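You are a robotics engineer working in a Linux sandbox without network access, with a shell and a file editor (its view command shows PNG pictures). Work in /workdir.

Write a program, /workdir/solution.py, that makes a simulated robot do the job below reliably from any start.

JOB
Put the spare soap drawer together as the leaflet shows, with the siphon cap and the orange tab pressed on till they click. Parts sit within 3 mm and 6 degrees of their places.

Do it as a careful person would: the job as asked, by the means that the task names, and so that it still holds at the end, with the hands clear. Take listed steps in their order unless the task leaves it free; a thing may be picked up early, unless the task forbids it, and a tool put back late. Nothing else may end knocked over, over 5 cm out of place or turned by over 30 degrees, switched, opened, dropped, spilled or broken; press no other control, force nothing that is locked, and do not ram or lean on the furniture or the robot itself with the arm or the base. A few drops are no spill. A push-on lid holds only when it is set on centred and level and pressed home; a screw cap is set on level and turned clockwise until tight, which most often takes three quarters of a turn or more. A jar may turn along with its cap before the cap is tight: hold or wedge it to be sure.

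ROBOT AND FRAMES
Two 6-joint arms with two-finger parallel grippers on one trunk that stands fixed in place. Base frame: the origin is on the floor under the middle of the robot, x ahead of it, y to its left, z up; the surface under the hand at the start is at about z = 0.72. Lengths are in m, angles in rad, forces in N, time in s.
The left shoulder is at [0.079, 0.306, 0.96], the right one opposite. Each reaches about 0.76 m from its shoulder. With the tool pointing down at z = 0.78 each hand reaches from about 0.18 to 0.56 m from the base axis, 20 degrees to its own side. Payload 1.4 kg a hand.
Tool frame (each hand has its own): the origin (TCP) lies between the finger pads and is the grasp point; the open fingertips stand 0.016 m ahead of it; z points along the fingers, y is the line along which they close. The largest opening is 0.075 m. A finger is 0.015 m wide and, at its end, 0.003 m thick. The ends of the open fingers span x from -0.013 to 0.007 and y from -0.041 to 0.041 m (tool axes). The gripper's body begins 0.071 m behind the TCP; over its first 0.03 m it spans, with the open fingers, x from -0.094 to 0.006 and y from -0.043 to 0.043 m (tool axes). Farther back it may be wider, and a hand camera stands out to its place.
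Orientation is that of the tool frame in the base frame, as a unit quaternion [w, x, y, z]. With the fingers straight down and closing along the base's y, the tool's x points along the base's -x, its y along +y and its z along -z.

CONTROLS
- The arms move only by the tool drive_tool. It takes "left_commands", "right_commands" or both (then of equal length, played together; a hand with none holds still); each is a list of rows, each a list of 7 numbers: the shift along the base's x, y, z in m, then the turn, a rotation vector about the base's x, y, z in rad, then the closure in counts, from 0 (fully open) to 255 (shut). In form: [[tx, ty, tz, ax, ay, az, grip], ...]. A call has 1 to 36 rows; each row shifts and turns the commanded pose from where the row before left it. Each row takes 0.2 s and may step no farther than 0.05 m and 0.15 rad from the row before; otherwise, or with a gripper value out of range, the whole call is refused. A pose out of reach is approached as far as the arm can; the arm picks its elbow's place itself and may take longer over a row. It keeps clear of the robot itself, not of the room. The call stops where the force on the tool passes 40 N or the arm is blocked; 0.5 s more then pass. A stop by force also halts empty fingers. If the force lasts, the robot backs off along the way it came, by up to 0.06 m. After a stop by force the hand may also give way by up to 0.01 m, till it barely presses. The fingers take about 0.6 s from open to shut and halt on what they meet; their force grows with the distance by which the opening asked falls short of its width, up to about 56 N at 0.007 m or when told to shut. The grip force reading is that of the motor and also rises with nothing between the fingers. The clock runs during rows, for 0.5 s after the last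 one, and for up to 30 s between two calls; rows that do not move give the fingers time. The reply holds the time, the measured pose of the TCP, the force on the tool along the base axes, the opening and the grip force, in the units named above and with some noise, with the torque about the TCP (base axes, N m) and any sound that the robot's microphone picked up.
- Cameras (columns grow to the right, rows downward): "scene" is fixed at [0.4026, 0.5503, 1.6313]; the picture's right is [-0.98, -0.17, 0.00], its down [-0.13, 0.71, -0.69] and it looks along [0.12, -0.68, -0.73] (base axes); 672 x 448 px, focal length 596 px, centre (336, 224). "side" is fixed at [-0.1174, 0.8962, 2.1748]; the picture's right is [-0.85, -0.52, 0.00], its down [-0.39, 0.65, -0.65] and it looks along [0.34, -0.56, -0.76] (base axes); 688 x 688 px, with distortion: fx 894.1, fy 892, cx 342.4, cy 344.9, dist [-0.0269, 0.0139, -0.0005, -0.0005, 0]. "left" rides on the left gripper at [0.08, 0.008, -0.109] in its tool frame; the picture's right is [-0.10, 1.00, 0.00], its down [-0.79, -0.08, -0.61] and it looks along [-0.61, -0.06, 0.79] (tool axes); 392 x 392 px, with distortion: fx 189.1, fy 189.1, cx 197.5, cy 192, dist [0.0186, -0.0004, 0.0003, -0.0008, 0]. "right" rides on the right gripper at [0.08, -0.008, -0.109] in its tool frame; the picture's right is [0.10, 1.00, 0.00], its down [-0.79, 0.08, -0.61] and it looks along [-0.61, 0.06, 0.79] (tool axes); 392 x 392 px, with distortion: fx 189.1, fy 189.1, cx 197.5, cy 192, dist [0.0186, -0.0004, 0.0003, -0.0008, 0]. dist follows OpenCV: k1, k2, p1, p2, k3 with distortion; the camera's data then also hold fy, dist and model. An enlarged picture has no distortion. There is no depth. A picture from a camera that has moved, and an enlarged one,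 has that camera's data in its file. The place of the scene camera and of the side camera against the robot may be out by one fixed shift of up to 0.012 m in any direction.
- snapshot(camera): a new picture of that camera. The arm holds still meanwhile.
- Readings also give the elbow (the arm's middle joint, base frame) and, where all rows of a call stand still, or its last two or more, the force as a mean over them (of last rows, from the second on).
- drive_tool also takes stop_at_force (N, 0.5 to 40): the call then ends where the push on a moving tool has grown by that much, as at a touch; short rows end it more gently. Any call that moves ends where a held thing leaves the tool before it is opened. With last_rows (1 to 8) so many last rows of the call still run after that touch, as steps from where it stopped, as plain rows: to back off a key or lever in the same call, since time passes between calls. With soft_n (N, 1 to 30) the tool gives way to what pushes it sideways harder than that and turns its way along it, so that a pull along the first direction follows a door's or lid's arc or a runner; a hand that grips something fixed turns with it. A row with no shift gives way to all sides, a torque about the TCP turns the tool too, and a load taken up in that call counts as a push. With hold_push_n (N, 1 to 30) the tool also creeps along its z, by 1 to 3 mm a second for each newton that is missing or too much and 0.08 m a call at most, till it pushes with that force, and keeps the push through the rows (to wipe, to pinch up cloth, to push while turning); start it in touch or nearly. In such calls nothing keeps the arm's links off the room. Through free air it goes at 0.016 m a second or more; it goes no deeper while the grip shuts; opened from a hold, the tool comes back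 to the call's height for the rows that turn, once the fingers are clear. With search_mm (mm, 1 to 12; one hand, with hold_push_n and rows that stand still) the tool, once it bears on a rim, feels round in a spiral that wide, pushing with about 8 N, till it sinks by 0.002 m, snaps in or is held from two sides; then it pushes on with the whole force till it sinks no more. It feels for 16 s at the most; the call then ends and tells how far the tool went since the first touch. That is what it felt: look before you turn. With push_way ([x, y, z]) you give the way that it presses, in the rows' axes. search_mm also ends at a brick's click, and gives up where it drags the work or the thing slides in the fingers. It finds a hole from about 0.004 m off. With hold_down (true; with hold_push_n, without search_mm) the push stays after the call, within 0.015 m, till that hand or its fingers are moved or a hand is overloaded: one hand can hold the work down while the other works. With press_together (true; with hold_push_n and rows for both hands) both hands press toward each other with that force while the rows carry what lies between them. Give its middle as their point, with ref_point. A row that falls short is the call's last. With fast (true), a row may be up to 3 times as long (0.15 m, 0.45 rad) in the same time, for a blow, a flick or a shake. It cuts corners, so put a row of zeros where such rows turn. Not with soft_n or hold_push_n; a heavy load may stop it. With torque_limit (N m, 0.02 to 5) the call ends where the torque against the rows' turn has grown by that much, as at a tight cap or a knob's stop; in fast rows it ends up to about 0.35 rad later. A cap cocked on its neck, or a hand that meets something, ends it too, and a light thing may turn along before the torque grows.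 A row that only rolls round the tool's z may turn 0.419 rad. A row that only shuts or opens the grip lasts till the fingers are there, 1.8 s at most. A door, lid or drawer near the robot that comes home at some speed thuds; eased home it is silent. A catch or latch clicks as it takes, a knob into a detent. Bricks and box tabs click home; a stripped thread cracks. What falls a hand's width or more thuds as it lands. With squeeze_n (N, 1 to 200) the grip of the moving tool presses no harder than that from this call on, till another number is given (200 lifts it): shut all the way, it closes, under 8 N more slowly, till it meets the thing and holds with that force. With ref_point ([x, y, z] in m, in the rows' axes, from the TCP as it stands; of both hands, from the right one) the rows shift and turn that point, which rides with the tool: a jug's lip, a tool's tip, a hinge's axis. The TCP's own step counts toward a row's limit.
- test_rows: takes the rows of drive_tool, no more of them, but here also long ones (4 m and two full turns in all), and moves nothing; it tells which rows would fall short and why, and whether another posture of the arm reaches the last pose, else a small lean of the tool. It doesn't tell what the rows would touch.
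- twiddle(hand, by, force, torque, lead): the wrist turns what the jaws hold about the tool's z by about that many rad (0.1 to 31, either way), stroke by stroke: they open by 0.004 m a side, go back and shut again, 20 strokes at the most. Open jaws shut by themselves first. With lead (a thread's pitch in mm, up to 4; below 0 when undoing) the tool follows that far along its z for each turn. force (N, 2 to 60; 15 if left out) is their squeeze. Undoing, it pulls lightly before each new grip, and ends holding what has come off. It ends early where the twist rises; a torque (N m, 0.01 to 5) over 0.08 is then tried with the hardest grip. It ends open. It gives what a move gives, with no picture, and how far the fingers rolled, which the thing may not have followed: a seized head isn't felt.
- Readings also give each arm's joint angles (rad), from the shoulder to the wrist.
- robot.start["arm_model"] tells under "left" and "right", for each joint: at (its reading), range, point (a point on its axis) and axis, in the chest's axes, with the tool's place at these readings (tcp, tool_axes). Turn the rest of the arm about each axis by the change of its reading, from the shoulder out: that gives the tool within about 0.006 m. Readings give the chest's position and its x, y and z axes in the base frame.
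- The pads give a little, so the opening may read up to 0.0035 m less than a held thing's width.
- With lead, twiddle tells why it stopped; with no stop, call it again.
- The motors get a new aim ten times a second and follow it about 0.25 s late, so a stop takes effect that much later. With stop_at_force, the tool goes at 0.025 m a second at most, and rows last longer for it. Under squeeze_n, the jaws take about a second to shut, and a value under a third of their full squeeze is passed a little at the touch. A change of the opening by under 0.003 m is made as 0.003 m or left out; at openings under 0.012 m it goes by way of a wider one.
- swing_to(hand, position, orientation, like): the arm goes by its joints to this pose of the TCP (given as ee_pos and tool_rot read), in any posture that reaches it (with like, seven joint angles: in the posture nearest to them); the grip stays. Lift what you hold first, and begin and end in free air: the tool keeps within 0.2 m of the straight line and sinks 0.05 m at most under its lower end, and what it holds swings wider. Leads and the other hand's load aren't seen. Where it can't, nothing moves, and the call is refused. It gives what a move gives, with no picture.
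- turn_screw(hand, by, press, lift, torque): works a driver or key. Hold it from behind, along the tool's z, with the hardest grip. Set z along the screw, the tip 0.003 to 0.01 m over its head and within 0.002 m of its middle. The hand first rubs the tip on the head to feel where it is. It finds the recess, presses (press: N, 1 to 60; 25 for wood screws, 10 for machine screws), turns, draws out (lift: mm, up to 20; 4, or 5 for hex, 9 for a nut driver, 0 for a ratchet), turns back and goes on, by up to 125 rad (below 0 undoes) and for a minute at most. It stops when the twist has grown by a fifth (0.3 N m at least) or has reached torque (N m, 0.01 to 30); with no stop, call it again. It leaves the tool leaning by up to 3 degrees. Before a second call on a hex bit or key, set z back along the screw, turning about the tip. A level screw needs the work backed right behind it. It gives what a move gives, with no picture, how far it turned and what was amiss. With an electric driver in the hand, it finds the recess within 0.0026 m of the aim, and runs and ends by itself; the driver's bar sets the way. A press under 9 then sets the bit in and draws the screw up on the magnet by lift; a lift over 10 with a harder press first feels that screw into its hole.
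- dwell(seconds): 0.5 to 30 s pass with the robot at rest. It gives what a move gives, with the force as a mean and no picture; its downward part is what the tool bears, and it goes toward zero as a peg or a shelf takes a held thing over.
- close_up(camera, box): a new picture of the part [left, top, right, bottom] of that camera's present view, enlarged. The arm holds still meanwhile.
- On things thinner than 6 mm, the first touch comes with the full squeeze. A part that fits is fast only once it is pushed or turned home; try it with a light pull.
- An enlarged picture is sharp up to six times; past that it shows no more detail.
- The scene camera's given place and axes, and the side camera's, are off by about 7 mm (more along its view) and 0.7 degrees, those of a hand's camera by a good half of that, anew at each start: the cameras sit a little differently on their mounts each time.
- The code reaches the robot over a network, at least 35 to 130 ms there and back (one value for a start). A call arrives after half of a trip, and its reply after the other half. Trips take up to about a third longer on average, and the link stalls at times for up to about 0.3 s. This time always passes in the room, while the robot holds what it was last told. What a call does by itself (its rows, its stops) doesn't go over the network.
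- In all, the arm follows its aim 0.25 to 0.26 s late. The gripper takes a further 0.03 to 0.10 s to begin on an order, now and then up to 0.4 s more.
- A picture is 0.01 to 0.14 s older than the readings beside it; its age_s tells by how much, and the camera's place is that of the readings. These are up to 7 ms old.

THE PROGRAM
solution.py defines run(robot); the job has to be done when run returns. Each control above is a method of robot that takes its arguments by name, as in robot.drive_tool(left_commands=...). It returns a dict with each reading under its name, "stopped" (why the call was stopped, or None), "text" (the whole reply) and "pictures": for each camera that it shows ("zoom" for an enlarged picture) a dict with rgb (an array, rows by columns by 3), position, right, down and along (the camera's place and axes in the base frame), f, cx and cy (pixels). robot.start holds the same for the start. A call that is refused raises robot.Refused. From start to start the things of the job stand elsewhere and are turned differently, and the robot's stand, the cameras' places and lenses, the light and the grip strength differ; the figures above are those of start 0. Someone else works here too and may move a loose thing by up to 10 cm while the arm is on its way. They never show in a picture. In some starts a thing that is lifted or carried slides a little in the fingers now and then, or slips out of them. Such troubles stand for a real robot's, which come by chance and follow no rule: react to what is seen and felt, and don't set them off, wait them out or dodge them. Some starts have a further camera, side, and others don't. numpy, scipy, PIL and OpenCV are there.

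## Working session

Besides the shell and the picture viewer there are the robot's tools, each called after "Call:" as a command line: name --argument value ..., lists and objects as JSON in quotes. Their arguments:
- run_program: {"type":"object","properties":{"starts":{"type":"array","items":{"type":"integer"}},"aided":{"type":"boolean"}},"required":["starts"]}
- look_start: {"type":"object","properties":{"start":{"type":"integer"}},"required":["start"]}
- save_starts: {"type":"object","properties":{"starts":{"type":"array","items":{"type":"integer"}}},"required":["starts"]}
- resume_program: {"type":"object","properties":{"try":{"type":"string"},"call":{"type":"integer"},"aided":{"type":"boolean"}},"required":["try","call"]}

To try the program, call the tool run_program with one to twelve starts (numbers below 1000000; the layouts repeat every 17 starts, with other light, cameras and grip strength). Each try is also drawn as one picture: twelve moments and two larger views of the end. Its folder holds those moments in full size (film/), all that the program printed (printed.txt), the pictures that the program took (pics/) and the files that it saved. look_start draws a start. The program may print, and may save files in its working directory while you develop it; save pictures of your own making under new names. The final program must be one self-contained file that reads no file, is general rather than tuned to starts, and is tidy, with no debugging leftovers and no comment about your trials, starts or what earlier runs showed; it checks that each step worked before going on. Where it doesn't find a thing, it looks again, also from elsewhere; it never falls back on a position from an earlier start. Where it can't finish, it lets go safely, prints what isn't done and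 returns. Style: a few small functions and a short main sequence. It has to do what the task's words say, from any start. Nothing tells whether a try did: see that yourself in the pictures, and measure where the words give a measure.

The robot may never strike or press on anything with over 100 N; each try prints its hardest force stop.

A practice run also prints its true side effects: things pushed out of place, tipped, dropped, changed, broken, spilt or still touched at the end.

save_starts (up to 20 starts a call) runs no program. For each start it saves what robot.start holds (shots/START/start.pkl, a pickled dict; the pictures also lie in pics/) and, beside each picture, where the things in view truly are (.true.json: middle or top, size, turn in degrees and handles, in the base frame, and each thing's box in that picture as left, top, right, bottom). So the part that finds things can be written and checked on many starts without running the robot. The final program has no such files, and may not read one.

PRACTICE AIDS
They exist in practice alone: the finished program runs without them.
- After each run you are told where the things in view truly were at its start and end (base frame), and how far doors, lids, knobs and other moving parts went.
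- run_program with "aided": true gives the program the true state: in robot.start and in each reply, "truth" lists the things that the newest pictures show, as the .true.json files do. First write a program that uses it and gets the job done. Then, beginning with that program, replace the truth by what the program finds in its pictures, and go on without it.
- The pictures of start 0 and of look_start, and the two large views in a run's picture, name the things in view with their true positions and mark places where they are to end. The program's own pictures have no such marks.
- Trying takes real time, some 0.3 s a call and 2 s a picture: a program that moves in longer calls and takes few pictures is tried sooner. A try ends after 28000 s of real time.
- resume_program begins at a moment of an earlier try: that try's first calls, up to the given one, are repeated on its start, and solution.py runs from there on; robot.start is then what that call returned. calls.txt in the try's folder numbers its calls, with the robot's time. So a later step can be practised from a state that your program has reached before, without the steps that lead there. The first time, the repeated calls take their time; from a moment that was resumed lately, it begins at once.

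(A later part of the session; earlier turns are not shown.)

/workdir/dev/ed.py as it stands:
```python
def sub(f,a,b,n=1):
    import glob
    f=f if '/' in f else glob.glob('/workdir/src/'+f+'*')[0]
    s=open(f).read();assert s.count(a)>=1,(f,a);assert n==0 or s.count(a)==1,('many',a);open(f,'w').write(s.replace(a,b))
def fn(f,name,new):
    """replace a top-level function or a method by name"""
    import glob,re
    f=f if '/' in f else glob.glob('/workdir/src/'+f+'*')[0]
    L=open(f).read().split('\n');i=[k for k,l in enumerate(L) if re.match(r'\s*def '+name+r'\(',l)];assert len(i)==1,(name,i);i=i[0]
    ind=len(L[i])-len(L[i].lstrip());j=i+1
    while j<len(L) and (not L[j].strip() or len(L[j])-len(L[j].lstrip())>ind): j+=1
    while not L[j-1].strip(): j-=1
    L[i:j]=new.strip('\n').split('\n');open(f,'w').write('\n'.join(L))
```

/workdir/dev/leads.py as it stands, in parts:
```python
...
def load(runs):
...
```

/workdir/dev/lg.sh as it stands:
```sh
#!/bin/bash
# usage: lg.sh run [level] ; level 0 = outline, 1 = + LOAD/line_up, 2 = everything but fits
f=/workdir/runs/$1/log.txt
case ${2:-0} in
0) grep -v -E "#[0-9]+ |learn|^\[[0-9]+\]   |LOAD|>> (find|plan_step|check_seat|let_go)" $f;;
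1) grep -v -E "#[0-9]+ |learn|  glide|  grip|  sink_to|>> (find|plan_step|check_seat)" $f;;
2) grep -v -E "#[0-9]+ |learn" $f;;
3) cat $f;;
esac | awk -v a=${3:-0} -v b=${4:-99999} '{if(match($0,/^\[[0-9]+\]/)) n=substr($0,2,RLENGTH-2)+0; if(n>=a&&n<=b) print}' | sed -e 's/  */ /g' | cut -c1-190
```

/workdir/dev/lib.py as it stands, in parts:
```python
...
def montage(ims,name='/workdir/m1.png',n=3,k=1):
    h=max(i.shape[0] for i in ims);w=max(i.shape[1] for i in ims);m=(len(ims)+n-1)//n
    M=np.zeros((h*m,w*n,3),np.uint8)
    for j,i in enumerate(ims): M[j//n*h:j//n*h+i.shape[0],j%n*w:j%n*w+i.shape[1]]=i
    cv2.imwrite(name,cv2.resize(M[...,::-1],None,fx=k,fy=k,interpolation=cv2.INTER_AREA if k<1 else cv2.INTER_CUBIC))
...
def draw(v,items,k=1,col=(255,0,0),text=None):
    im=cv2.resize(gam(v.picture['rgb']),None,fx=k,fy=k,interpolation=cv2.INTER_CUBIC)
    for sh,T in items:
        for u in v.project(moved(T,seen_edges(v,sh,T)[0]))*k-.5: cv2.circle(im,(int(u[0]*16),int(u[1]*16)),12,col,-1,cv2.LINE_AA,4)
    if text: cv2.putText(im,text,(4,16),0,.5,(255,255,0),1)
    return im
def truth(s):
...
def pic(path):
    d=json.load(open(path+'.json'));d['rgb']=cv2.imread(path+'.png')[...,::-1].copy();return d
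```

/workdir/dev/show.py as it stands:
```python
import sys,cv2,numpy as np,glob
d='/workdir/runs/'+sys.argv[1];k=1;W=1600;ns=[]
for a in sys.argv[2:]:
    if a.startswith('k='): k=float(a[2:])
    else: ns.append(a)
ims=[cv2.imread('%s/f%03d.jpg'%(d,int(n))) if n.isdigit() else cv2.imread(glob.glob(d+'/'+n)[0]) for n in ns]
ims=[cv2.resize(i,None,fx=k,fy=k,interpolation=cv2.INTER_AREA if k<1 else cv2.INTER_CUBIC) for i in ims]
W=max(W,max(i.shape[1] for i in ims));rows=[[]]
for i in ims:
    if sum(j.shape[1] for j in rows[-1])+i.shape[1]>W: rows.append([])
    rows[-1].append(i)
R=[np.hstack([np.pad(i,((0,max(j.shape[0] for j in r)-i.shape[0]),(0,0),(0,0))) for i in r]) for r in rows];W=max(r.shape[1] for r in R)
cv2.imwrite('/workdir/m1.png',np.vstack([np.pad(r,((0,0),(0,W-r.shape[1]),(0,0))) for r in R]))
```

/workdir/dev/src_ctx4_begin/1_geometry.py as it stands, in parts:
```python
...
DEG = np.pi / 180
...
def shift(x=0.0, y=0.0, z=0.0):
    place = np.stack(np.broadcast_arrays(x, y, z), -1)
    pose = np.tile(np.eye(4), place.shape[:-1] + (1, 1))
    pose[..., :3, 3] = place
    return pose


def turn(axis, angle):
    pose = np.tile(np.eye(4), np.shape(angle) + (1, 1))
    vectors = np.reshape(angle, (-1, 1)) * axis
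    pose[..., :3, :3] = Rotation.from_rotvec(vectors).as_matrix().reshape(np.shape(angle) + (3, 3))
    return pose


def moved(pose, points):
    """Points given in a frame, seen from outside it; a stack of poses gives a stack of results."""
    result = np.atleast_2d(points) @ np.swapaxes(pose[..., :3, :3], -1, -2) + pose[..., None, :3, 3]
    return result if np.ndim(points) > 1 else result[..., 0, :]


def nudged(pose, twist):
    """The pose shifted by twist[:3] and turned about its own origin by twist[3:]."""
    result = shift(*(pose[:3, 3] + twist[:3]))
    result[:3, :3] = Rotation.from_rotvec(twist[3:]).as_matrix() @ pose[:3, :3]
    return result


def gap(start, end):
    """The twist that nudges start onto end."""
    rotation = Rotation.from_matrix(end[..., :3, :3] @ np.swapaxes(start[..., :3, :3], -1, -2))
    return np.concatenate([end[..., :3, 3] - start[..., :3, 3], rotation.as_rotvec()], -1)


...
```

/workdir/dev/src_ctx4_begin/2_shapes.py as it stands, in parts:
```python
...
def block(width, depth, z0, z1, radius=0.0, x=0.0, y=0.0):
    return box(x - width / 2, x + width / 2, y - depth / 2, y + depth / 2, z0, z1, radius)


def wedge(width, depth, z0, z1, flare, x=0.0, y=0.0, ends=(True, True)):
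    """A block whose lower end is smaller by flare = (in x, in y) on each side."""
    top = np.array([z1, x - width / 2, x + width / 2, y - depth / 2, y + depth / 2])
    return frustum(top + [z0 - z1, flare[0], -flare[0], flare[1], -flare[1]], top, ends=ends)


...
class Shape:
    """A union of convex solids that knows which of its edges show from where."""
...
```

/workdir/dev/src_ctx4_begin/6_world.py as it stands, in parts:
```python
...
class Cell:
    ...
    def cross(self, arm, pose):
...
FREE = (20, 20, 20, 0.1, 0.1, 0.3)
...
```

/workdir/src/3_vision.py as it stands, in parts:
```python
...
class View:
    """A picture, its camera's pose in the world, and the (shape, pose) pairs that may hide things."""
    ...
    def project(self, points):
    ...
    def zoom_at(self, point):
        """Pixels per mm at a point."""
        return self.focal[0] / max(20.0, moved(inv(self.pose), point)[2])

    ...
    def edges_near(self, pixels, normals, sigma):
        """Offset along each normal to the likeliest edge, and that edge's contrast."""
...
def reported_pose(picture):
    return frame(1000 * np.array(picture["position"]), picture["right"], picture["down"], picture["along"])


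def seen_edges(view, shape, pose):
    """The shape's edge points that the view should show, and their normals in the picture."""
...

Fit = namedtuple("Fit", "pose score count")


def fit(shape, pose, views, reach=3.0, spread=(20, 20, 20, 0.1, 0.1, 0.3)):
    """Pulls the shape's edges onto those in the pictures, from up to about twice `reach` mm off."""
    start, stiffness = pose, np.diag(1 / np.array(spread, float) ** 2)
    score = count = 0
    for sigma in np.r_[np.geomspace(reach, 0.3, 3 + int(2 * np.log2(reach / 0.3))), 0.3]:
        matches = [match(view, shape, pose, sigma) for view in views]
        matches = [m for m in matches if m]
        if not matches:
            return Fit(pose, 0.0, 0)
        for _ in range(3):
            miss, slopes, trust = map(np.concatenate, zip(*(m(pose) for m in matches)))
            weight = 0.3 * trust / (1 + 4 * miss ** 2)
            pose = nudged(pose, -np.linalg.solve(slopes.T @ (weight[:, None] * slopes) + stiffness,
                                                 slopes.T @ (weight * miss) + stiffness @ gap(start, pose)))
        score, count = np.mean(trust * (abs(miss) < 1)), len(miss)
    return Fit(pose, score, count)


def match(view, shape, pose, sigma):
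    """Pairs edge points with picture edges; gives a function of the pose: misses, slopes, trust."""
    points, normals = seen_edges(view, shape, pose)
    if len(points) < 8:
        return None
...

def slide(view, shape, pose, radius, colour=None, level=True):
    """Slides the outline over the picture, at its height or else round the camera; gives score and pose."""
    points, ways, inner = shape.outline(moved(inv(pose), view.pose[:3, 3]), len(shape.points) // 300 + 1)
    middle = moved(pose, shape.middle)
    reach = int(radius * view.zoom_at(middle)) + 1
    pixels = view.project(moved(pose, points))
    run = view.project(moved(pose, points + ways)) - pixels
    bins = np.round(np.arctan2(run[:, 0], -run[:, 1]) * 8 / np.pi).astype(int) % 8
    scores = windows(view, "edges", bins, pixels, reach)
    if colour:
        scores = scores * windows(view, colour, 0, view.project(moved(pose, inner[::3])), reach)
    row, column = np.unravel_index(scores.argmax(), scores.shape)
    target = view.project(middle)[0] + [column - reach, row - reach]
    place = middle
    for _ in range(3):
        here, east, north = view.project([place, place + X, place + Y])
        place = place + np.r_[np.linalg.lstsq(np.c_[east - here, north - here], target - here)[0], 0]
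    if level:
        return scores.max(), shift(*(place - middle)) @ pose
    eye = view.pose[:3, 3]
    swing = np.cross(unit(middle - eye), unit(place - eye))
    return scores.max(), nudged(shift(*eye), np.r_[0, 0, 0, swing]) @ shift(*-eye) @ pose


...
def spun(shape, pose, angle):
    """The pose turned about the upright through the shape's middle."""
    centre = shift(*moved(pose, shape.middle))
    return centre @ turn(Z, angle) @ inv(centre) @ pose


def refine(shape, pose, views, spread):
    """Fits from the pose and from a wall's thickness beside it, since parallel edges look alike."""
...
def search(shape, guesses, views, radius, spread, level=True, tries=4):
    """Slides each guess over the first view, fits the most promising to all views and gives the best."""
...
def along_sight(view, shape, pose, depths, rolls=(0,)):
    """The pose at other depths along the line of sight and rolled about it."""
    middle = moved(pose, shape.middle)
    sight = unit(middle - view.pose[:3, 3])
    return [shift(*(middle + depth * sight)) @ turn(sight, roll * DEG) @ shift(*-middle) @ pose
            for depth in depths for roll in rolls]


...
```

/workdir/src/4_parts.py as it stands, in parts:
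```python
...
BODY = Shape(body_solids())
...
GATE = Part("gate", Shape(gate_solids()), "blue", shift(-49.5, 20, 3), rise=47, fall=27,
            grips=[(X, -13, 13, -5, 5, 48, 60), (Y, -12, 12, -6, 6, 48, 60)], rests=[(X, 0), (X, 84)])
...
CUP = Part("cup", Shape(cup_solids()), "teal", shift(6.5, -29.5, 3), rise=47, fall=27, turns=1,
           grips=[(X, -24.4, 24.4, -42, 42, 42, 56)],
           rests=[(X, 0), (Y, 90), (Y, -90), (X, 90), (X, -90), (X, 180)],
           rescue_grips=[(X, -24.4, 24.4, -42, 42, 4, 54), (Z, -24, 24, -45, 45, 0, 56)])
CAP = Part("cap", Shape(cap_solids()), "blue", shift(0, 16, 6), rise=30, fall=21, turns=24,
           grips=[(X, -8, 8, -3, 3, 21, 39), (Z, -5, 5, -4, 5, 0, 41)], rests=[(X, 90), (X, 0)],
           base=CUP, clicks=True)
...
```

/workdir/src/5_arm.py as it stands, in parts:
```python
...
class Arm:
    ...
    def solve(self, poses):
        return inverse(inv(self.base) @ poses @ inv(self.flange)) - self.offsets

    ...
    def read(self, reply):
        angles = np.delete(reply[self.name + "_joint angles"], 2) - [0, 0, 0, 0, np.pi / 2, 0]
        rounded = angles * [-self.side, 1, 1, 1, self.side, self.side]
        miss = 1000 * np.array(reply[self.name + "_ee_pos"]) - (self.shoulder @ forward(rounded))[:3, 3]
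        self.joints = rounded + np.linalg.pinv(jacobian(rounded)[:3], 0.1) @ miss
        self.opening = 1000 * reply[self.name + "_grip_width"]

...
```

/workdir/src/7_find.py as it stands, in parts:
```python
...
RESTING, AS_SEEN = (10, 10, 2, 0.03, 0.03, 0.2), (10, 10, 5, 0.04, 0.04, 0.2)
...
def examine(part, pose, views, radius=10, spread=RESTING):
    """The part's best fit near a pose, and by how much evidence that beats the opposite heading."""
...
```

```bash
cd /workdir && dev/lg.sh 019_start3 3 170 182; dev/lg.sh 019_start3 3 289 311 | grep -E "check_head|examine" | cut -c1-100 | head -20; dev/lg.sh 019_start12 3 44 50;  dev/lg.sh 019_start12 3 94 107
```

```text
[170] glide calls 1 by [ 0. 0. 55.] miss [ 0.3 -0.7 0.3 0.3 0. -0.1]
[175] #106 anchor fit body 0.85 1267 [-0.1 0.1 0.1 0. 0. -0. ]
[175] #107 anchor fit body 0.88 1128 [-0.4 -0.4 -0. -0. 0. 0.3]
[175] #108 anchor fit body 0.81 656 [ 8.7 0.7 -5.7 0.5 -1.7 0.2]
[175] learn left [-4.1 0.4 4. -0.5 1.7 -0.2]
[175] #109 measure_load refine sieve 0.53 501 [ 0.7 -0.4 -0. -0. -0.1 -1.2]
[175] #110 measure_load search sieve 0.52 499 [-33.6 -0.5 -14.3 0.4 39.9 -1.4]
[175] LOAD sieve dheld [-0.4 -0.4 0.6 1.1 -0.1 0.6] vs entry [-4.1 2.3 38.6 0.1 1.5 -1.1] open 11.2
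[176] glide calls 1 by [ 2.6 -2.4 -26.9] miss [ 0.5 -0.5 -7.5 -0.7 0.3 0. ]
[177] sink_to calls 1 by 14.5 short -7.8
[178] line_up calls 2 miss 0.23 h 3.8 q [-0.4 1.16 0.86 0.4 -0.9 -0.76]
[182] #111 anchor fit body 0.84 1027 [ 0. 0. 0. 0. -0. 0.]
[182] #112 anchor fit body 0.84 1113 [ 0. -0. 0. 0. -0. 0.]
[182] #113 anchor fit body 0.65 599 [-0.5 -0.3 2.6 -0.3 -0.3 -0.3]
[182] #114 anchor search body 0.79 573 [-3.4 -1.3 2.9 1.1 0.5 -1.2]
[182] learn left [ 4.7 -1.6 -4.4 0.2 -1.6 0.2]
[182] #115 measure_load refine sieve 0.80 477 [-0.6 0.3 0.1 -0.2 0. 1. ]
[182] LOAD sieve dheld [ 0.2 0.3 -0.5 -0.8 0.1 -0.6] vs entry [ 6.1 -0. -0.1 0.7 -1.8 1.2] open 11.2
[289] >> check_heading cup
[293] #141 examine search cup 0.87 302 [-0.5 -2.5 -0.2 -0.2 0.2 6. ]
[293] #142 examine search cup 0.86 301 [-0.3 -2.6 -0.2 -0.2 0. 6. ]
[296] #143 examine search cup 0.87 301 [ 0.4 -2.2 0.8 -0.3 -0.4 6.1]
[296] #144 examine search cup 0.87 301 [ 0.9 -2.4 0.8 -0.4 -0.8 6.1]
[298] #145 examine search cup 0.88 301 [ 0.2 -1.2 0.3 -0.2 -0.1 6.1]
[298] #146 examine search cup 0.86 302 [ 0.6 -0.5 0.3 0.7 -0.6 6.1]
[301] #147 examine search cup 0.87 302 [ 0.4 -2.7 0.2 -0.3 0.3 5.9]
[301] #148 examine search cup 0.86 302 [ 0.5 -2.4 0.2 0.1 0.1 5.9]
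[303] >> check_heading cup
[306] #154 examine search cup 0.87 301 [ 1.4 -1.3 0.1 -0.1 -1.3 6. ]
[306] #155 examine search cup 0.86 301 [ 0.6 -1.4 0.1 -0. -0.3 6. ]
[308] #156 examine search cup 0.87 301 [ 0.3 -0.9 0.7 -0.1 -0.2 6. ]
[308] #157 examine search cup 0.86 301 [ 0.7 -1.2 0.7 -0.3 -0.5 6. ]
[311] #158 examine search cup 0.87 302 [ 0.7 -2.6 0.3 -0.4 0.2 5.9]
[311] #159 examine search cup 0.85 301 [ 0.9 -2.9 0.3 -0.6 0.1 5.9]
[44] #17 examine search grid 0.91 753 [ 0.5 0. -0.8 0. 0. 6.9]
[44] << find grid [349.2 -40.23 10.25] err [ 0.88 1.06 -0.75] 180.3
[44] >> find gate
[48] #18 examine search gate 0.70 219 [-0.9 -0.5 0.5 -0. -0. 5.8]
[50] #19 examine search gate 0.68 219 [-15.2 -13.7 0.5 0.1 -0.2 -2.5]
[94] #46 measure_load refine gate 0.89 98 [-0.4 -2. 0.4 -0.2 0.5 0.2]
[94] LOAD gate dheld [ 1.4 0.4 -1.5 -0.5 0.2 0.2] vs entry [-170.4 -190.2 -25. 1.6 -0.4 89.7] open 11.2
[94] >> seat left
[95] glide calls 1 by [ 0. 0. 55.] miss [-0.3 -0.4 0.6 0.2 -0.1 0. ]
[101] #47 anchor fit body 0.84 1234 [-0. -0. -0. -0. -0. -0.]
[101] #48 anchor fit body 0.87 1068 [ 0.1 0. -0.1 -0. 0. -0. ]
[101] #49 anchor fit body 0.42 2159 [ 1.1 1.3 1.4 0.8 -0.8 0.4]
[101] #50 anchor search body 0.81 2167 [ 6.5 2.8 -0.9 1.8 -0.7 -1.4]
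[101] learn left [-1. -2. -2.9 -0.4 0.4 0.1]
[101] #51 measure_load refine gate 0.58 326 [-1.6 0.2 2.3 -0.1 1.4 0.4]
[101] #52 measure_load search gate 0.43 292 [-8.2 -1.3 3.3 -3.1 13.6 0.7]
[101] LOAD gate dheld [ 0.1 0.2 -2.8 -0.1 1.4 -0.3] vs entry [-1.7 3.1 38.3 0.6 1.5 0.4] open 11.2
[102] glide calls 1 by [ 0.4 -2.5 -26.2] miss [ -0.8 -1.6 -10.7 -0.8 0.4 -0. ]
[103] line_up calls 1 miss 0.47 h 5.0 q [-0.29 1.06 0.81 1.01 -0.59 -1.19]
[107] #53 anchor fit body 0.85 1058 [-0. 0. 0. 0. 0. 0.]
[107] #54 anchor fit body 0.88 1031 [-0. -0. 0.1 0. 0. 0. ]
[107] #55 anchor fit body 0.60 2035 [ 1.1 -1.5 -2.3 -0.4 0.1 0.1]
[107] #56 anchor search body 0.81 2025 [ 3.1 -1.5 -5.7 1.3 -0.2 -1. ]
[107] learn left [ 1.7 1. 2.4 0.3 -0.1 -0.1]
[107] #57 measure_load refine gate 0.77 321 [ 0.7 -0.2 -1.9 -0. -0.3 -0.3]
[107] LOAD gate dheld [ 0.5 -0.2 2. 0.2 -0.3 0.2] vs entry [ 2.6 2.8 5.5 0.9 -0.5 -0.4] open 11.2
```

```bash
cd /workdir && python3 dev/show.py 019_start3 108 114 109 145 146 158 k=0.9; cp m1.png m2.png; python3 dev/show.py 019_start12 50 56 51 18 k=0.9
```

```text
(no output)
```

View /workdir/m2.png

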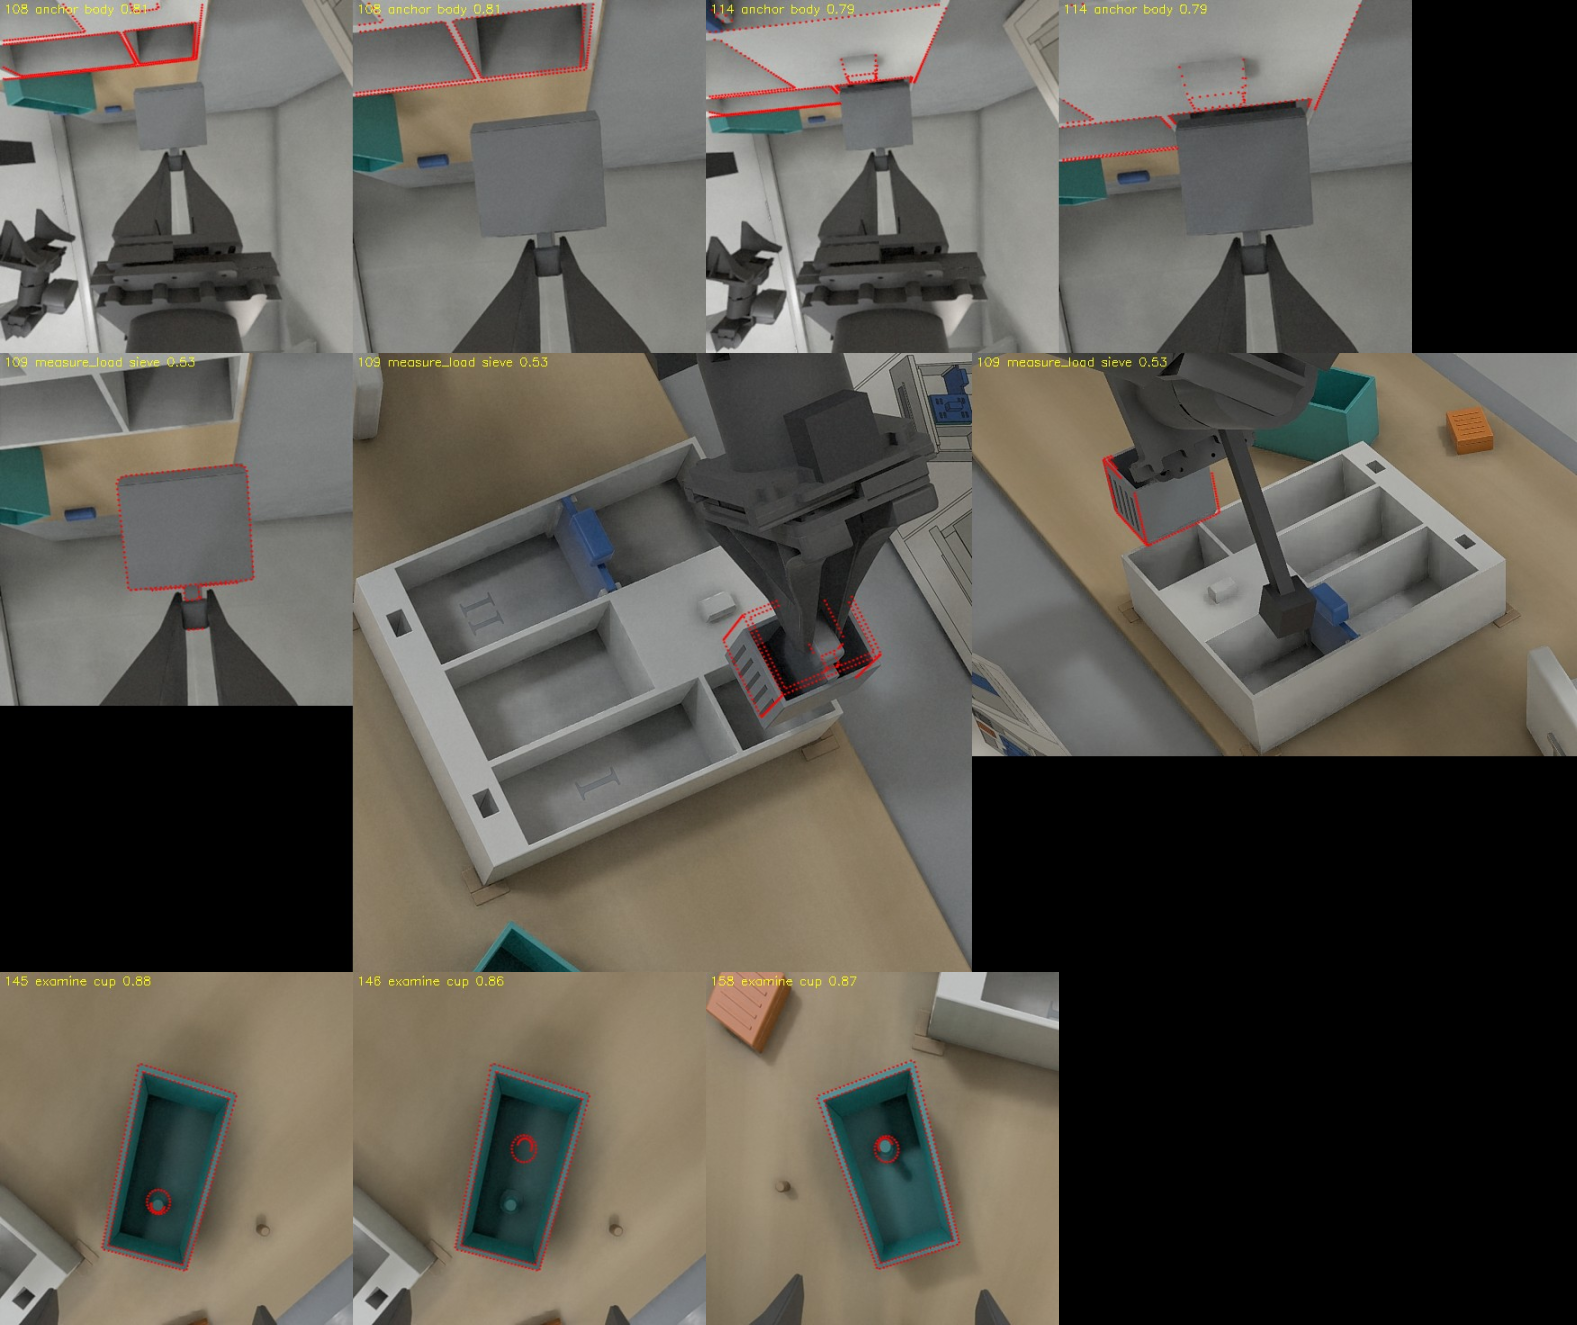

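View /workdir/m1.png

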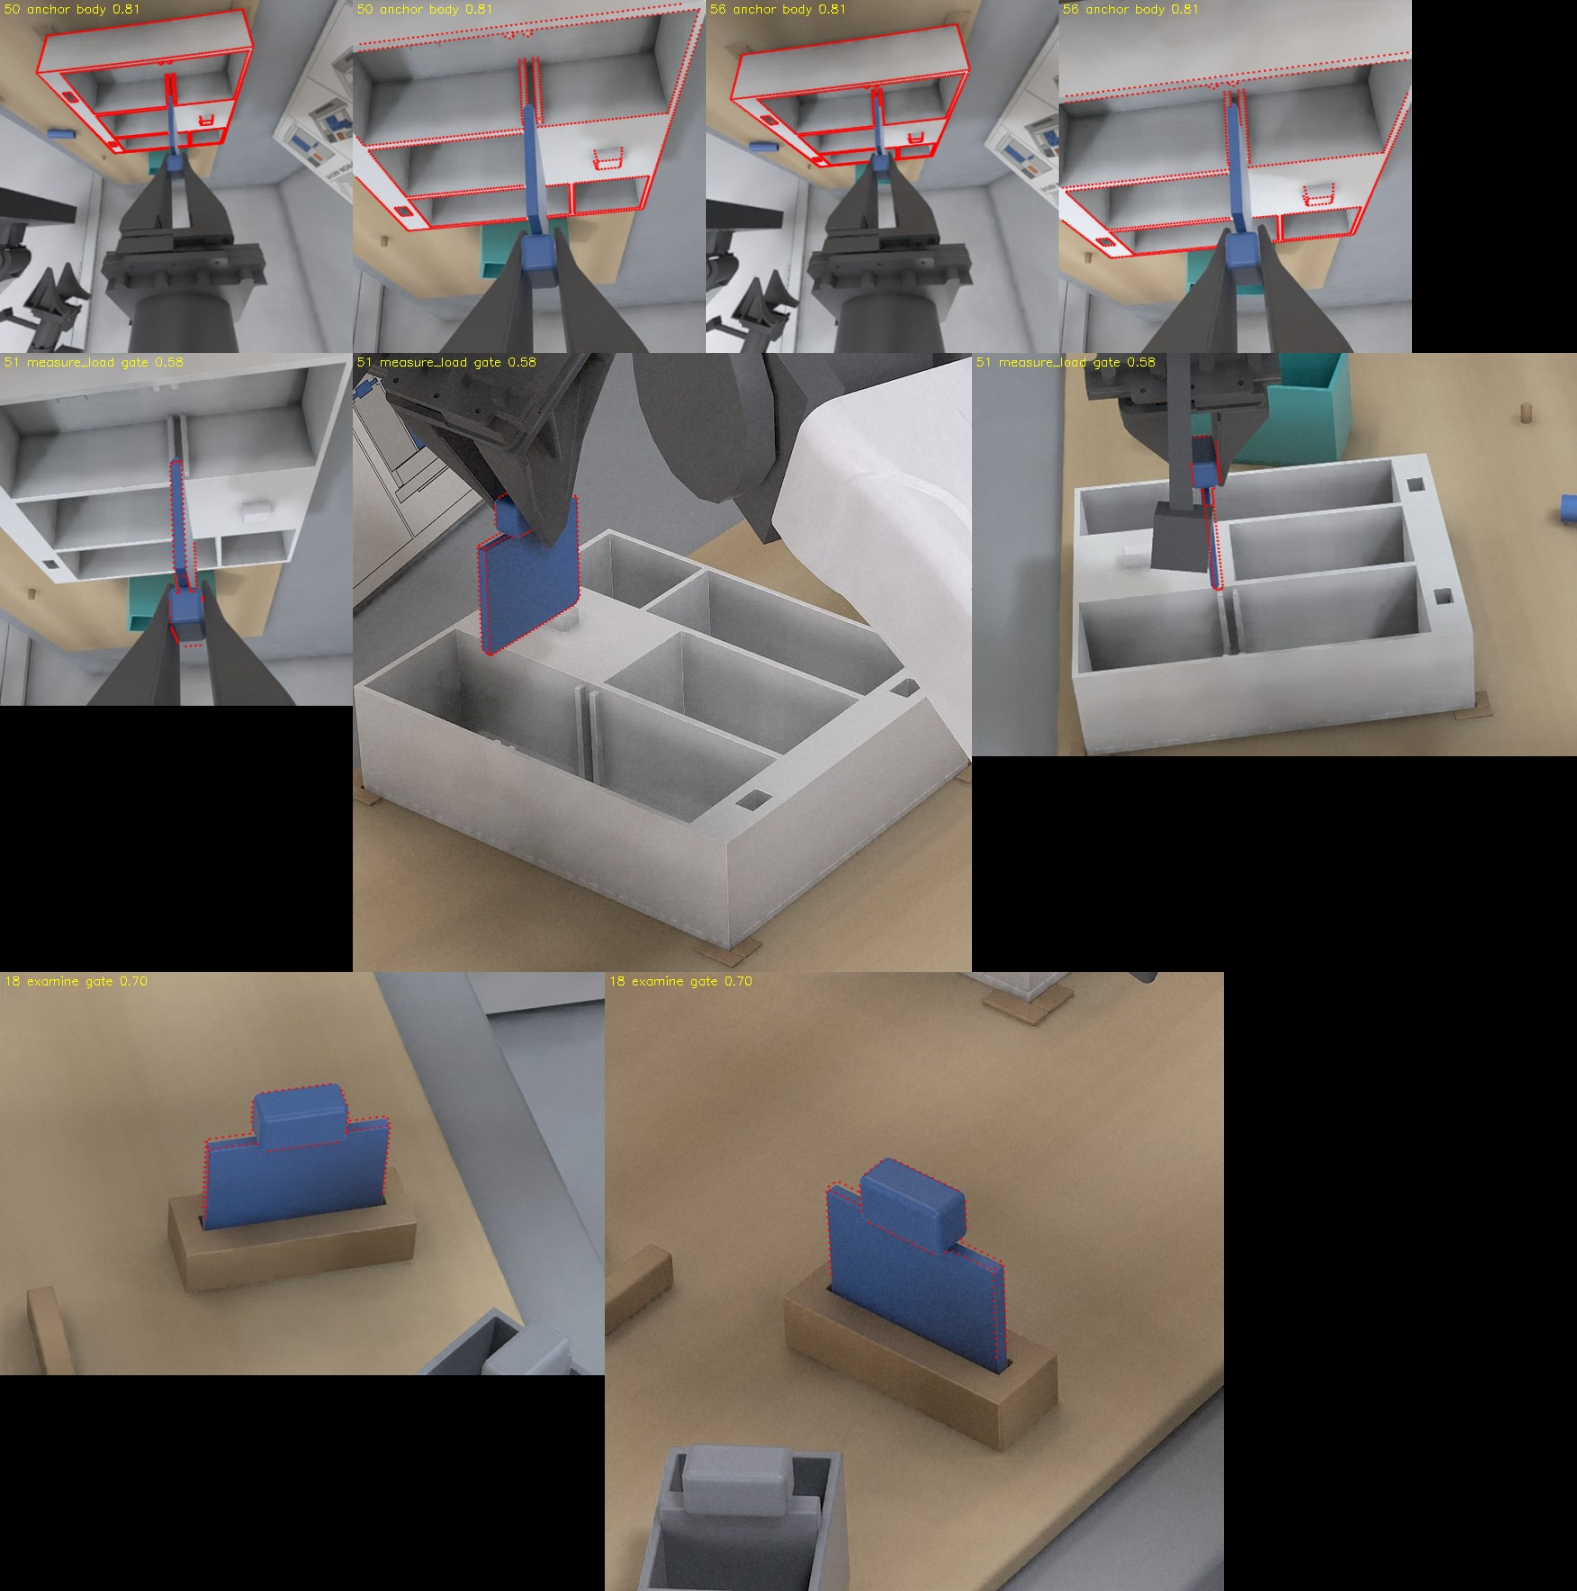

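```bash
cd /workdir && python3 - <<'E'
exec(open('dev/ed.py').read())
sub('3','''Fit = namedtuple("Fit", "pose score count")
''','''Fit = namedtuple("Fit", "pose score count")
Sighting = namedtuple("Sighting", "view shape pose signs")


def twisted(centre, twist):
    """The motion that a twist about a frame's origin and axes stands for."""
    return centre @ nudged(np.eye(4), twist) @ inv(centre)


def adjust(sightings, centre, twists, spread, reach):
    """Finds twists that pull the shapes' edges onto those in the pictures, from up to twice `reach` off.

    Each shape moves by the sum of the twists times its signs; `spread` tells how large they may well be.
    """
    stiffness, found = np.diag(1 / np.ravel(spread) ** 2), Fit(twists, 0.0, 0)
    for sigma in np.r_[np.geomspace(reach, 0.3, 3 + int(2 * np.log2(reach / 0.3))), 0.3]:
        matches = [m for m in (match(sighting, centre, twists, sigma) for sighting in sightings) if m]
        for _ in range(3 * bool(matches)):
            miss, slopes, trust = map(np.concatenate, zip(*(m(twists) for m in matches)))
            pull = slopes.T * 0.3 * trust / (1 + 4 * miss ** 2)
            step = np.linalg.solve(pull @ slopes + stiffness, pull @ miss + stiffness @ twists.ravel())
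            twists = twists - step.reshape(-1, 6)
            found = Fit(twists, np.mean(trust * (abs(miss) < 1)), len(miss))
    return found
''')
fn('3','fit','''
def match(sighting, centre, twists, sigma):
    """Pairs edge points with picture edges; gives a function of the twists: misses, slopes, trust."""
    view, shape, start, signs = sighting
    pose = twisted(centre, signs @ twists) @ start
    points, normals = seen_edges(view, shape, pose)
    if len(points) < 8:
        return None
    sigma = max(1.0, sigma * view.zoom_at(moved(pose, shape.middle)))
    pixels = view.project(moved(pose, points))
    offsets, contrast = view.edges_near(pixels, normals, sigma)

    def misses(trial):
        motion = twisted(centre, signs @ trial)
        spots = moved(motion @ start, points)
        at = [((view.project(spots + step) - pixels) * normals).sum(1) for step in (0, *centre[:3, :3].T / 100)]
        push = 100 * (np.transpose(at[1:]) - at[0][:, None])
        slopes = np.c_[push, np.cross((spots - (motion @ centre)[:3, 3]) @ centre[:3, :3], push)]
        return (at[0] - offsets) / sigma, np.kron(signs, slopes) / sigma, contrast / (contrast + 0.02)
    return misses
@@@''')
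s=open('src/3_vision.py').read();i=s.index('@@@');j=s.index('def slide')
s=s[:i]+'''

def fit(shape, pose, views, reach, spread):
    """The pose nearby in which the shape best suits the views."""
    centre = shift(*moved(pose, shape.middle))
    found = adjust([Sighting(view, shape, pose, [1]) for view in views], centre, np.zeros((1, 6)), spread, reach)
    return found._replace(pose=twisted(centre, found.pose[0]) @ pose)


def crispness(view, shape, pose):
    """How much more contrast than mere grain lies right under the shape's edges."""
    points, normals = seen_edges(view, shape, pose)
    offsets, contrast = view.edges_near(view.project(moved(pose, points)), normals, 1.5)
    return np.sum(contrast.clip(0, 0.2) * (abs(offsets) < 1.5) - 0.04)


'''+s[j:]
open('src/3_vision.py','w').write(s)
E
python3 - <<'E'
import json,glob
for run in ('019_start3','019_start12'):
  o=[]
  for f in sorted(glob.glob(f'/workdir/runs/{run}/pics/*.json')):
    if 'true' in f: continue
    d=json.load(open(f));o.append(f.split('/')[-1][:-5]+':%d'%d.get('time_s',-1))
  print(len(o),o[:12],d.keys())
E
sed -n '286,296p' runs/019_start3/calls.txt
```

```text
229 ['000_left:-1', '000_right:-1', '000_scene:-1', '000_side:-1', '004_scene:-1', '005_zoom:-1', '006_side:-1', '007_zoom:-1', '010_zoom:-1', '011_zoom:-1', '015_zoom:-1', '018_zoom:-1'] dict_keys(['position', 'right', 'down', 'along', 'f', 'cx', 'cy', 'fy', 'dist', 'model', 'age_s'])
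238 ['000_left:-1', '000_right:-1', '000_scene:-1', '000_side:-1', '004_scene:-1', '005_zoom:-1', '006_side:-1', '007_zoom:-1', '010_zoom:-1', '011_zoom:-1', '015_zoom:-1', '020_zoom:-1'] dict_keys(['position', 'right', 'down', 'along', 'f', 'cx', 'cy', 'age_s'])
286 577.5 s snapshot
287 577.5 s close_up
288 578.5 s snapshot
289 578.6 s snapshot
290 580.8 s drive_tool
291 588.3 s drive_tool
292 595.3 s drive_tool
293 595.4 s close_up
294 604.0 s drive_tool
295 607.4 s drive_tool
296 607.4 s close_up
```

```bash
cd /workdir && cat >> dev/lib.py <<'E'
def runpic(run,call):
    cs=[int(l.split()[0]) for l in open(f'/workdir/runs/{run}/calls.txt') if l.split()[-1] in('snapshot','close_up')]
    fs=sorted([f[:-4] for f in glob.glob(f'/workdir/runs/{run}/pics/*.png') if '/000_' not in f],key=lambda f:int(f.split('/')[-1].split('_')[0]))
    return pic(fs[cs.index(call)])
def runview(run,call):
    p=runpic(run,call);B=truth(int(run.split('start')[1])%17)[0];return View(p,inv(B)@reported_pose(p))
def bodyview(run,call):
    v=runview(run,call);s=search(BODY,along_sight(v,BODY,np.eye(4),range(-30,31,10),range(-6,7,2)),[v],50,FREE,level=False,tries=5)
    return View(v.picture,inv(s.pose)@v.pose,[(BODY,np.eye(4))])
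def fitdims(make,p,groups,n=3):
    """groups: list of [views, pose]; Gauss-Newton on the score of dims by coordinate search"""
    def cost(p):
        sh=Shape(make(*p));c=[]
        for g in groups:
            T=fit(sh,g[1],g[0],.6,FREE).pose
            for v in g[0]:
                m=match(Sighting(v,sh,T,[1]),T,np.zeros((1,6)),.5)
                if m: r,_,t=m(np.zeros((1,6)));c.append(t/(1+6*r*r))
        return -np.concatenate(c).mean()
    p=np.array(p,float);c=cost(p)
    for st in (1,.5,.25)[:n]:
        for i in range(len(p)):
            for d in (st,-st):
                for _ in range(6):
                    q=p.copy();q[i]+=d;k=cost(q)
                    if k<c-1e-4: p,c=q,k
                    else: break
        print(st,p,round(c,3))
    return p
E
cat > /tmp/c.py <<'E'
exec(open('/workdir/dev/lib.py').read())
ims=[]
for run,part,calls in (('019_start3',CUP,(293,296,298,301,306,311)),('019_start12',CUP,(200,)),('019_start3',CAP,(378,)),('019_start12',CAP,(280,332,354))):
    T=truth(int(run.split('start')[1]))[1][part.name]
    for c in calls:
        v=runview(run,c);s=search(part.shape,[shift(z=z)@spun(part.shape,T,a*DEG) for a in range(-24,25,4) for z in(-15,0,15)],[v],50,FREE)
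        s,m=examine(part,s.pose,[v],5,AS_SEEN)
        print(run,c,part.name,'%.2f'%s.score,'margin %.1f'%m,'%.2f'%(crispness(v,part.shape,s.pose)-crispness(v,part.shape,spun(part.shape,s.pose,np.pi))))
        ims.append(draw(v,[(part.shape,s.pose)])[70:320,70:320])
montage(ims,n=6)
E
python3 /tmp/c.py
```

```text
019_start3 293 cup 0.87 margin 5.9 52.38
019_start3 296 cup 0.87 margin 3.2 7.40
019_start3 298 cup 0.88 margin 5.2 9.04
019_start3 301 cup 0.87 margin 3.1 53.23
019_start3 306 cup 0.87 margin 1.4 8.78
019_start3 311 cup 0.87 margin 9.3 53.93
019_start12 200 cup 0.89 margin 13.0 32.69
019_start3 378 cap 0.91 margin 17.5 8.45
019_start12 280 cap 0.35 margin 0.4 0.18
019_start12 332 cap 0.39 margin 1.0 0.06
019_start12 354 cap 0.42 margin 0.9 0.62
```

View /workdir/m1.png

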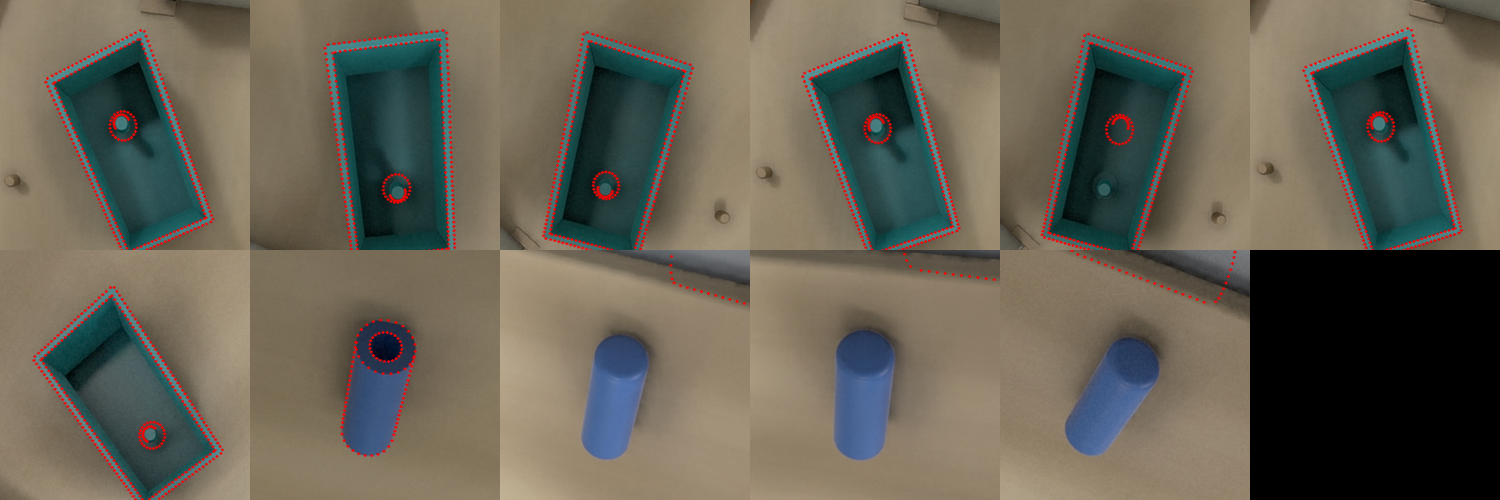

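```bash
cd /workdir && python3 - <<'E'
exec(open('dev/ed.py').read())
fn('3','spun','''
def spun(shape, pose, angle):
    """The pose turned about the most upright of the shape's own axes, through its middle."""
    axis = AXES[abs(pose[2, :3]).argmax()]
    return pose @ shift(*shape.middle) @ turn(axis, angle) @ shift(*-shape.middle)
''')
E
cat > /tmp/c.py <<'E'
exec(open('/workdir/dev/lib.py').read())
ims=[]
for run,part,calls in (('019_start3',CUP,(293,296,298,301,306,311)),('019_start12',CUP,(200,)),('019_start3',CAP,(378,)),('019_start12',CAP,(280,332,354))):
    T=truth(int(run.split('start')[1]))[1][part.name]
    if part is CAP and '12' in run: T=spun(part.shape,T,70*DEG)
    for c in calls:
        v=runview(run,c);s=search(part.shape,[shift(z=z)@spun(part.shape,T,a*DEG) for a in range(-24,25,4) for z in(-15,0,15)],[v],50,FREE)
        s,m=examine(part,s.pose,[v],5,AS_SEEN)
        print(run,c,part.name,'%.2f'%s.score,'margin %.1f'%m,'%.2f'%(crispness(v,part.shape,s.pose)-crispness(v,part.shape,spun(part.shape,s.pose,np.pi))), 'facing' if moved(inv(s.pose),v.pose[:3,3])[2]<0 else '')
vs=[bodyview('019_start12',c) for c in (98,99,101)];T=shift(-49.5-1.7,23,50+38.3)
vs2=[bodyview('019_start12',c) for c in (104,105,107)];T2=shift(-49.5+2.6,22.8,55.5)
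G=[[vs[:2],refine(GATE.shape,T,vs[:2],FREE).pose],[vs2[:2],refine(GATE.shape,T2,vs2[:2],FREE).pose]]
G+=[[vs[2:],refine(GATE.shape,G[0][1],vs[2:],FREE).pose],[vs2[2:],refine(GATE.shape,G[1][1],vs2[2:],FREE).pose]]
def make(w,top,ch,cx,cy,hw,hz0,hz1,r): return [wedge(w, 4, 0, ch, (cx, cy), ends=(True, False)), block(w, 4, ch, top), block(hw, 12, hz0, hz1, r)]
p=fitdims(make,[53.8,47,3,2,1.2,26,47,61,2],G);sh=Shape(make(*p))
def crop(v,T,k=2):
    u=v.project(moved(T,sh.middle))[0].astype(int)*k;im=np.pad(draw(v,[(sh,T)],k),((200,200),(200,200),(0,0)));return im[u[1]:u[1]+400,u[0]+50:u[0]+350]
for g in G:
    s=fit(sh,g[1],g[0],1,FREE);print(s.score,gap(GATE.place,s.pose));ims+=[crop(v,s.pose) for v in g[0]]
montage(ims,n=6,k=.85)
E
python3 /tmp/c.py
```

```text
019_start3 293 cup 0.87 margin 6.4 2.62 
019_start3 296 cup 0.87 margin 2.0 2.34 
019_start3 298 cup 0.89 margin 6.4 2.15 
019_start3 301 cup 0.87 margin 2.6 2.13 
019_start3 306 cup 0.86 margin 1.5 2.38 
019_start3 311 cup 0.87 margin 7.4 2.27 
019_start12 200 cup 0.90 margin 12.5 2.30 
019_start3 378 cap 0.91 margin 17.0 8.89 facing
019_start12 280 cap 0.94 margin 8.0 3.41 
019_start12 332 cap 0.94 margin 7.7 3.96 
019_start12 354 cap 0.93 margin 5.4 3.46 
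1 [53.8 47.   3.   1.   1.2 26.  47.  61.   2. ] -0.639
0.5 [53.8 47.   3.   1.   1.2 25.5 47.  61.   2. ] -0.639
0.25 [53.3  46.75  3.    1.25  1.2  25.75 47.   61.    2.  ] -0.649
0.7063297 [-0.28  4.37 84.25  0.02  0.02 -0.  ]
0.7674275 [ 2.56  2.63 52.64  0.01 -0.01 -0.01]
0.8763895 [-0.54  2.7  82.93  0.01  0.02  0.  ]
0.8850089 [ 3.11  2.63 52.29  0.02 -0.01 -0.01]
```

View /workdir/m1.png

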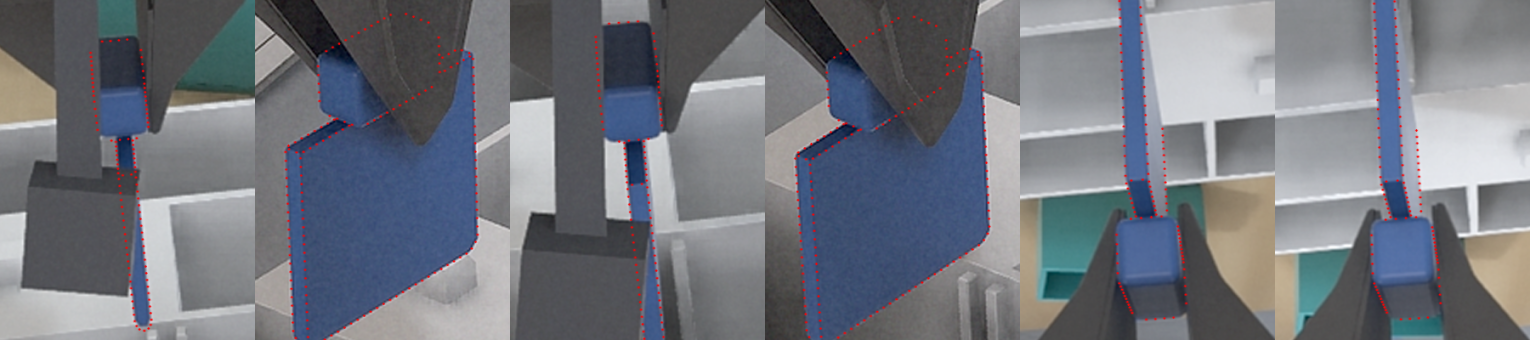

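```bash
cd /workdir && dev/lg.sh 019_start3 2 422 492 | cut -c1-120
```

```text
[422] >> plan_step cap
[422] << plan_step left tilt 20 w 16.0 cost 4.7 None q [-1.09 0.84 1.7 0.64 0.33 -1.41]
[422] >> pick cap
[423] glide calls 1 by [ 0. 0. 45.] miss [ 0.5 -1.1 -1.6 0. 0.1 0.2]
[427] grip calls 1 32.0 ->33.0
[431] glide calls 1 by [ -5.4 4. -48.4] miss [ 0.8 -1.2 -1.8 -0.7 0.1 -0. ]
[433] glide calls 1 by [ -0.4 0.9 -21.1] miss [-0.2 -1.2 -1.2 -0.4 0.2 -0.3]
[434] glide calls 1 by [ 0.2 1.2 -5.8] miss [ 0.2 -0.8 -1.4 -0.3 0. -0.3]
[434] sink_to calls 0 by 1.4 short -1.4
[436] grip calls 1 0 ->15.0
[437] glide calls 1 by [ 0. 0. 25.] miss [-1.8 -0.3 -1.2 -0.1 0.3 0. ]
[438] LOAD cap dheld [ 0.2 -0. -0.4 0. 0. -0.1] vs entry [ -42.5 -146.5 -7.8 75.9 48.4 3.3] open 15.0
[438] >> seat left
[439] glide calls 1 by [ 0. 0. 55.] miss [-2.2 -1. -1.3 -0.2 0.4 0. ]
[444] LOAD cap dheld [-0.1 0. 0.1 0.1 -0.2 -0.1] vs entry [ 1.5 0.3 59.7 0.2 0.3 -0.6] open 15.0
[445] glide calls 1 by [ -1.6 -0.2 -47.6] miss [ 0.6 -0.2 1.1 0. 0.1 -0.1]
[446] line_up calls 1 miss 0.27 h 4.6 q [-0.81 0.79 1.92 -0.64 0.8 0.39]
[449] LOAD cap dheld [-0.1 -0.8 -0. 0. -0.2 -0.1] vs entry [ 1.8 1.5 5. 0.5 -0.4 -0.1] open 15.0
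[451] sink_to calls 2 by -13.9 short 0.6
[455] LOAD cap dheld [-0.7 0.3 0.5 0.2 0.1 -0.4] vs entry [ 0.3 -0.6 -8.2 -0.3 -0. -0.3] open 15.0
[455] >> let_go left
[456] grip calls 1 30 ->30.0
[457] glide calls 1 by [ 0. 0. 35.] miss [ 3.1 1.1 1. 0.4 -0.6 -0.1]
[457] >> check_seat left cap
[460] << check_seat cap MISFIT [ 0.3 -0.1 3.4 0.4 -0.1 -0. ]
[462] >> press cap
[463] glide calls 1 by [ 0. 0. 35.] miss [-1.3 -1.9 -4.1 -0.5 0.5 -0. ]
[466] grip calls 1 0 ->0.0
[467] glide calls 1 by [ -1.8 0.5 -19. ] miss [ 1.5 0.6 2.3 0.3 -0.3 -0. ]
[470] sink_to calls 1 by 14.0 short -6.2
[472] line_up calls 4 miss 0.55 h 3.3 q [-0.68 1.08 0.9 1.01 -0. -1.58]
[475] sink_to calls 3 by -7.3 short 3.8
[477] bear calls 2 6 moved [ 0.7 -0.8 0.3 -0.1 0. 0. ]
[479] bear calls 2 12 moved [ 0.6 -0.2 -0.1 0.1 0.1 -0.1]
[480] TEXT ['heard: snap']
[481] bear calls 2 18 moved [-0.1 -0.3 -1.1 -0.2 0.2 0.1]
[483] bear calls 2 23 moved [ 0.1 0.1 -0.4 -0.2 0.3 0. ]
[485] bear calls 2 27 moved [ 0.5 -0.3 -0.1 -0.1 0.2 -0.1]
[487] bear calls 2 30 moved [ 0. 0.3 -0.1 0. -0. 0. ]
[488] glide calls 1 by [-1.8 1.1 36.7] miss [ 0.1 -2.3 -4. -0.5 0.3 0.1]
[488] >> check_seat left cap
[491] << check_seat cap MISFIT [-0.5 0.5 2.7 1.2 1.6 0.2]
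```

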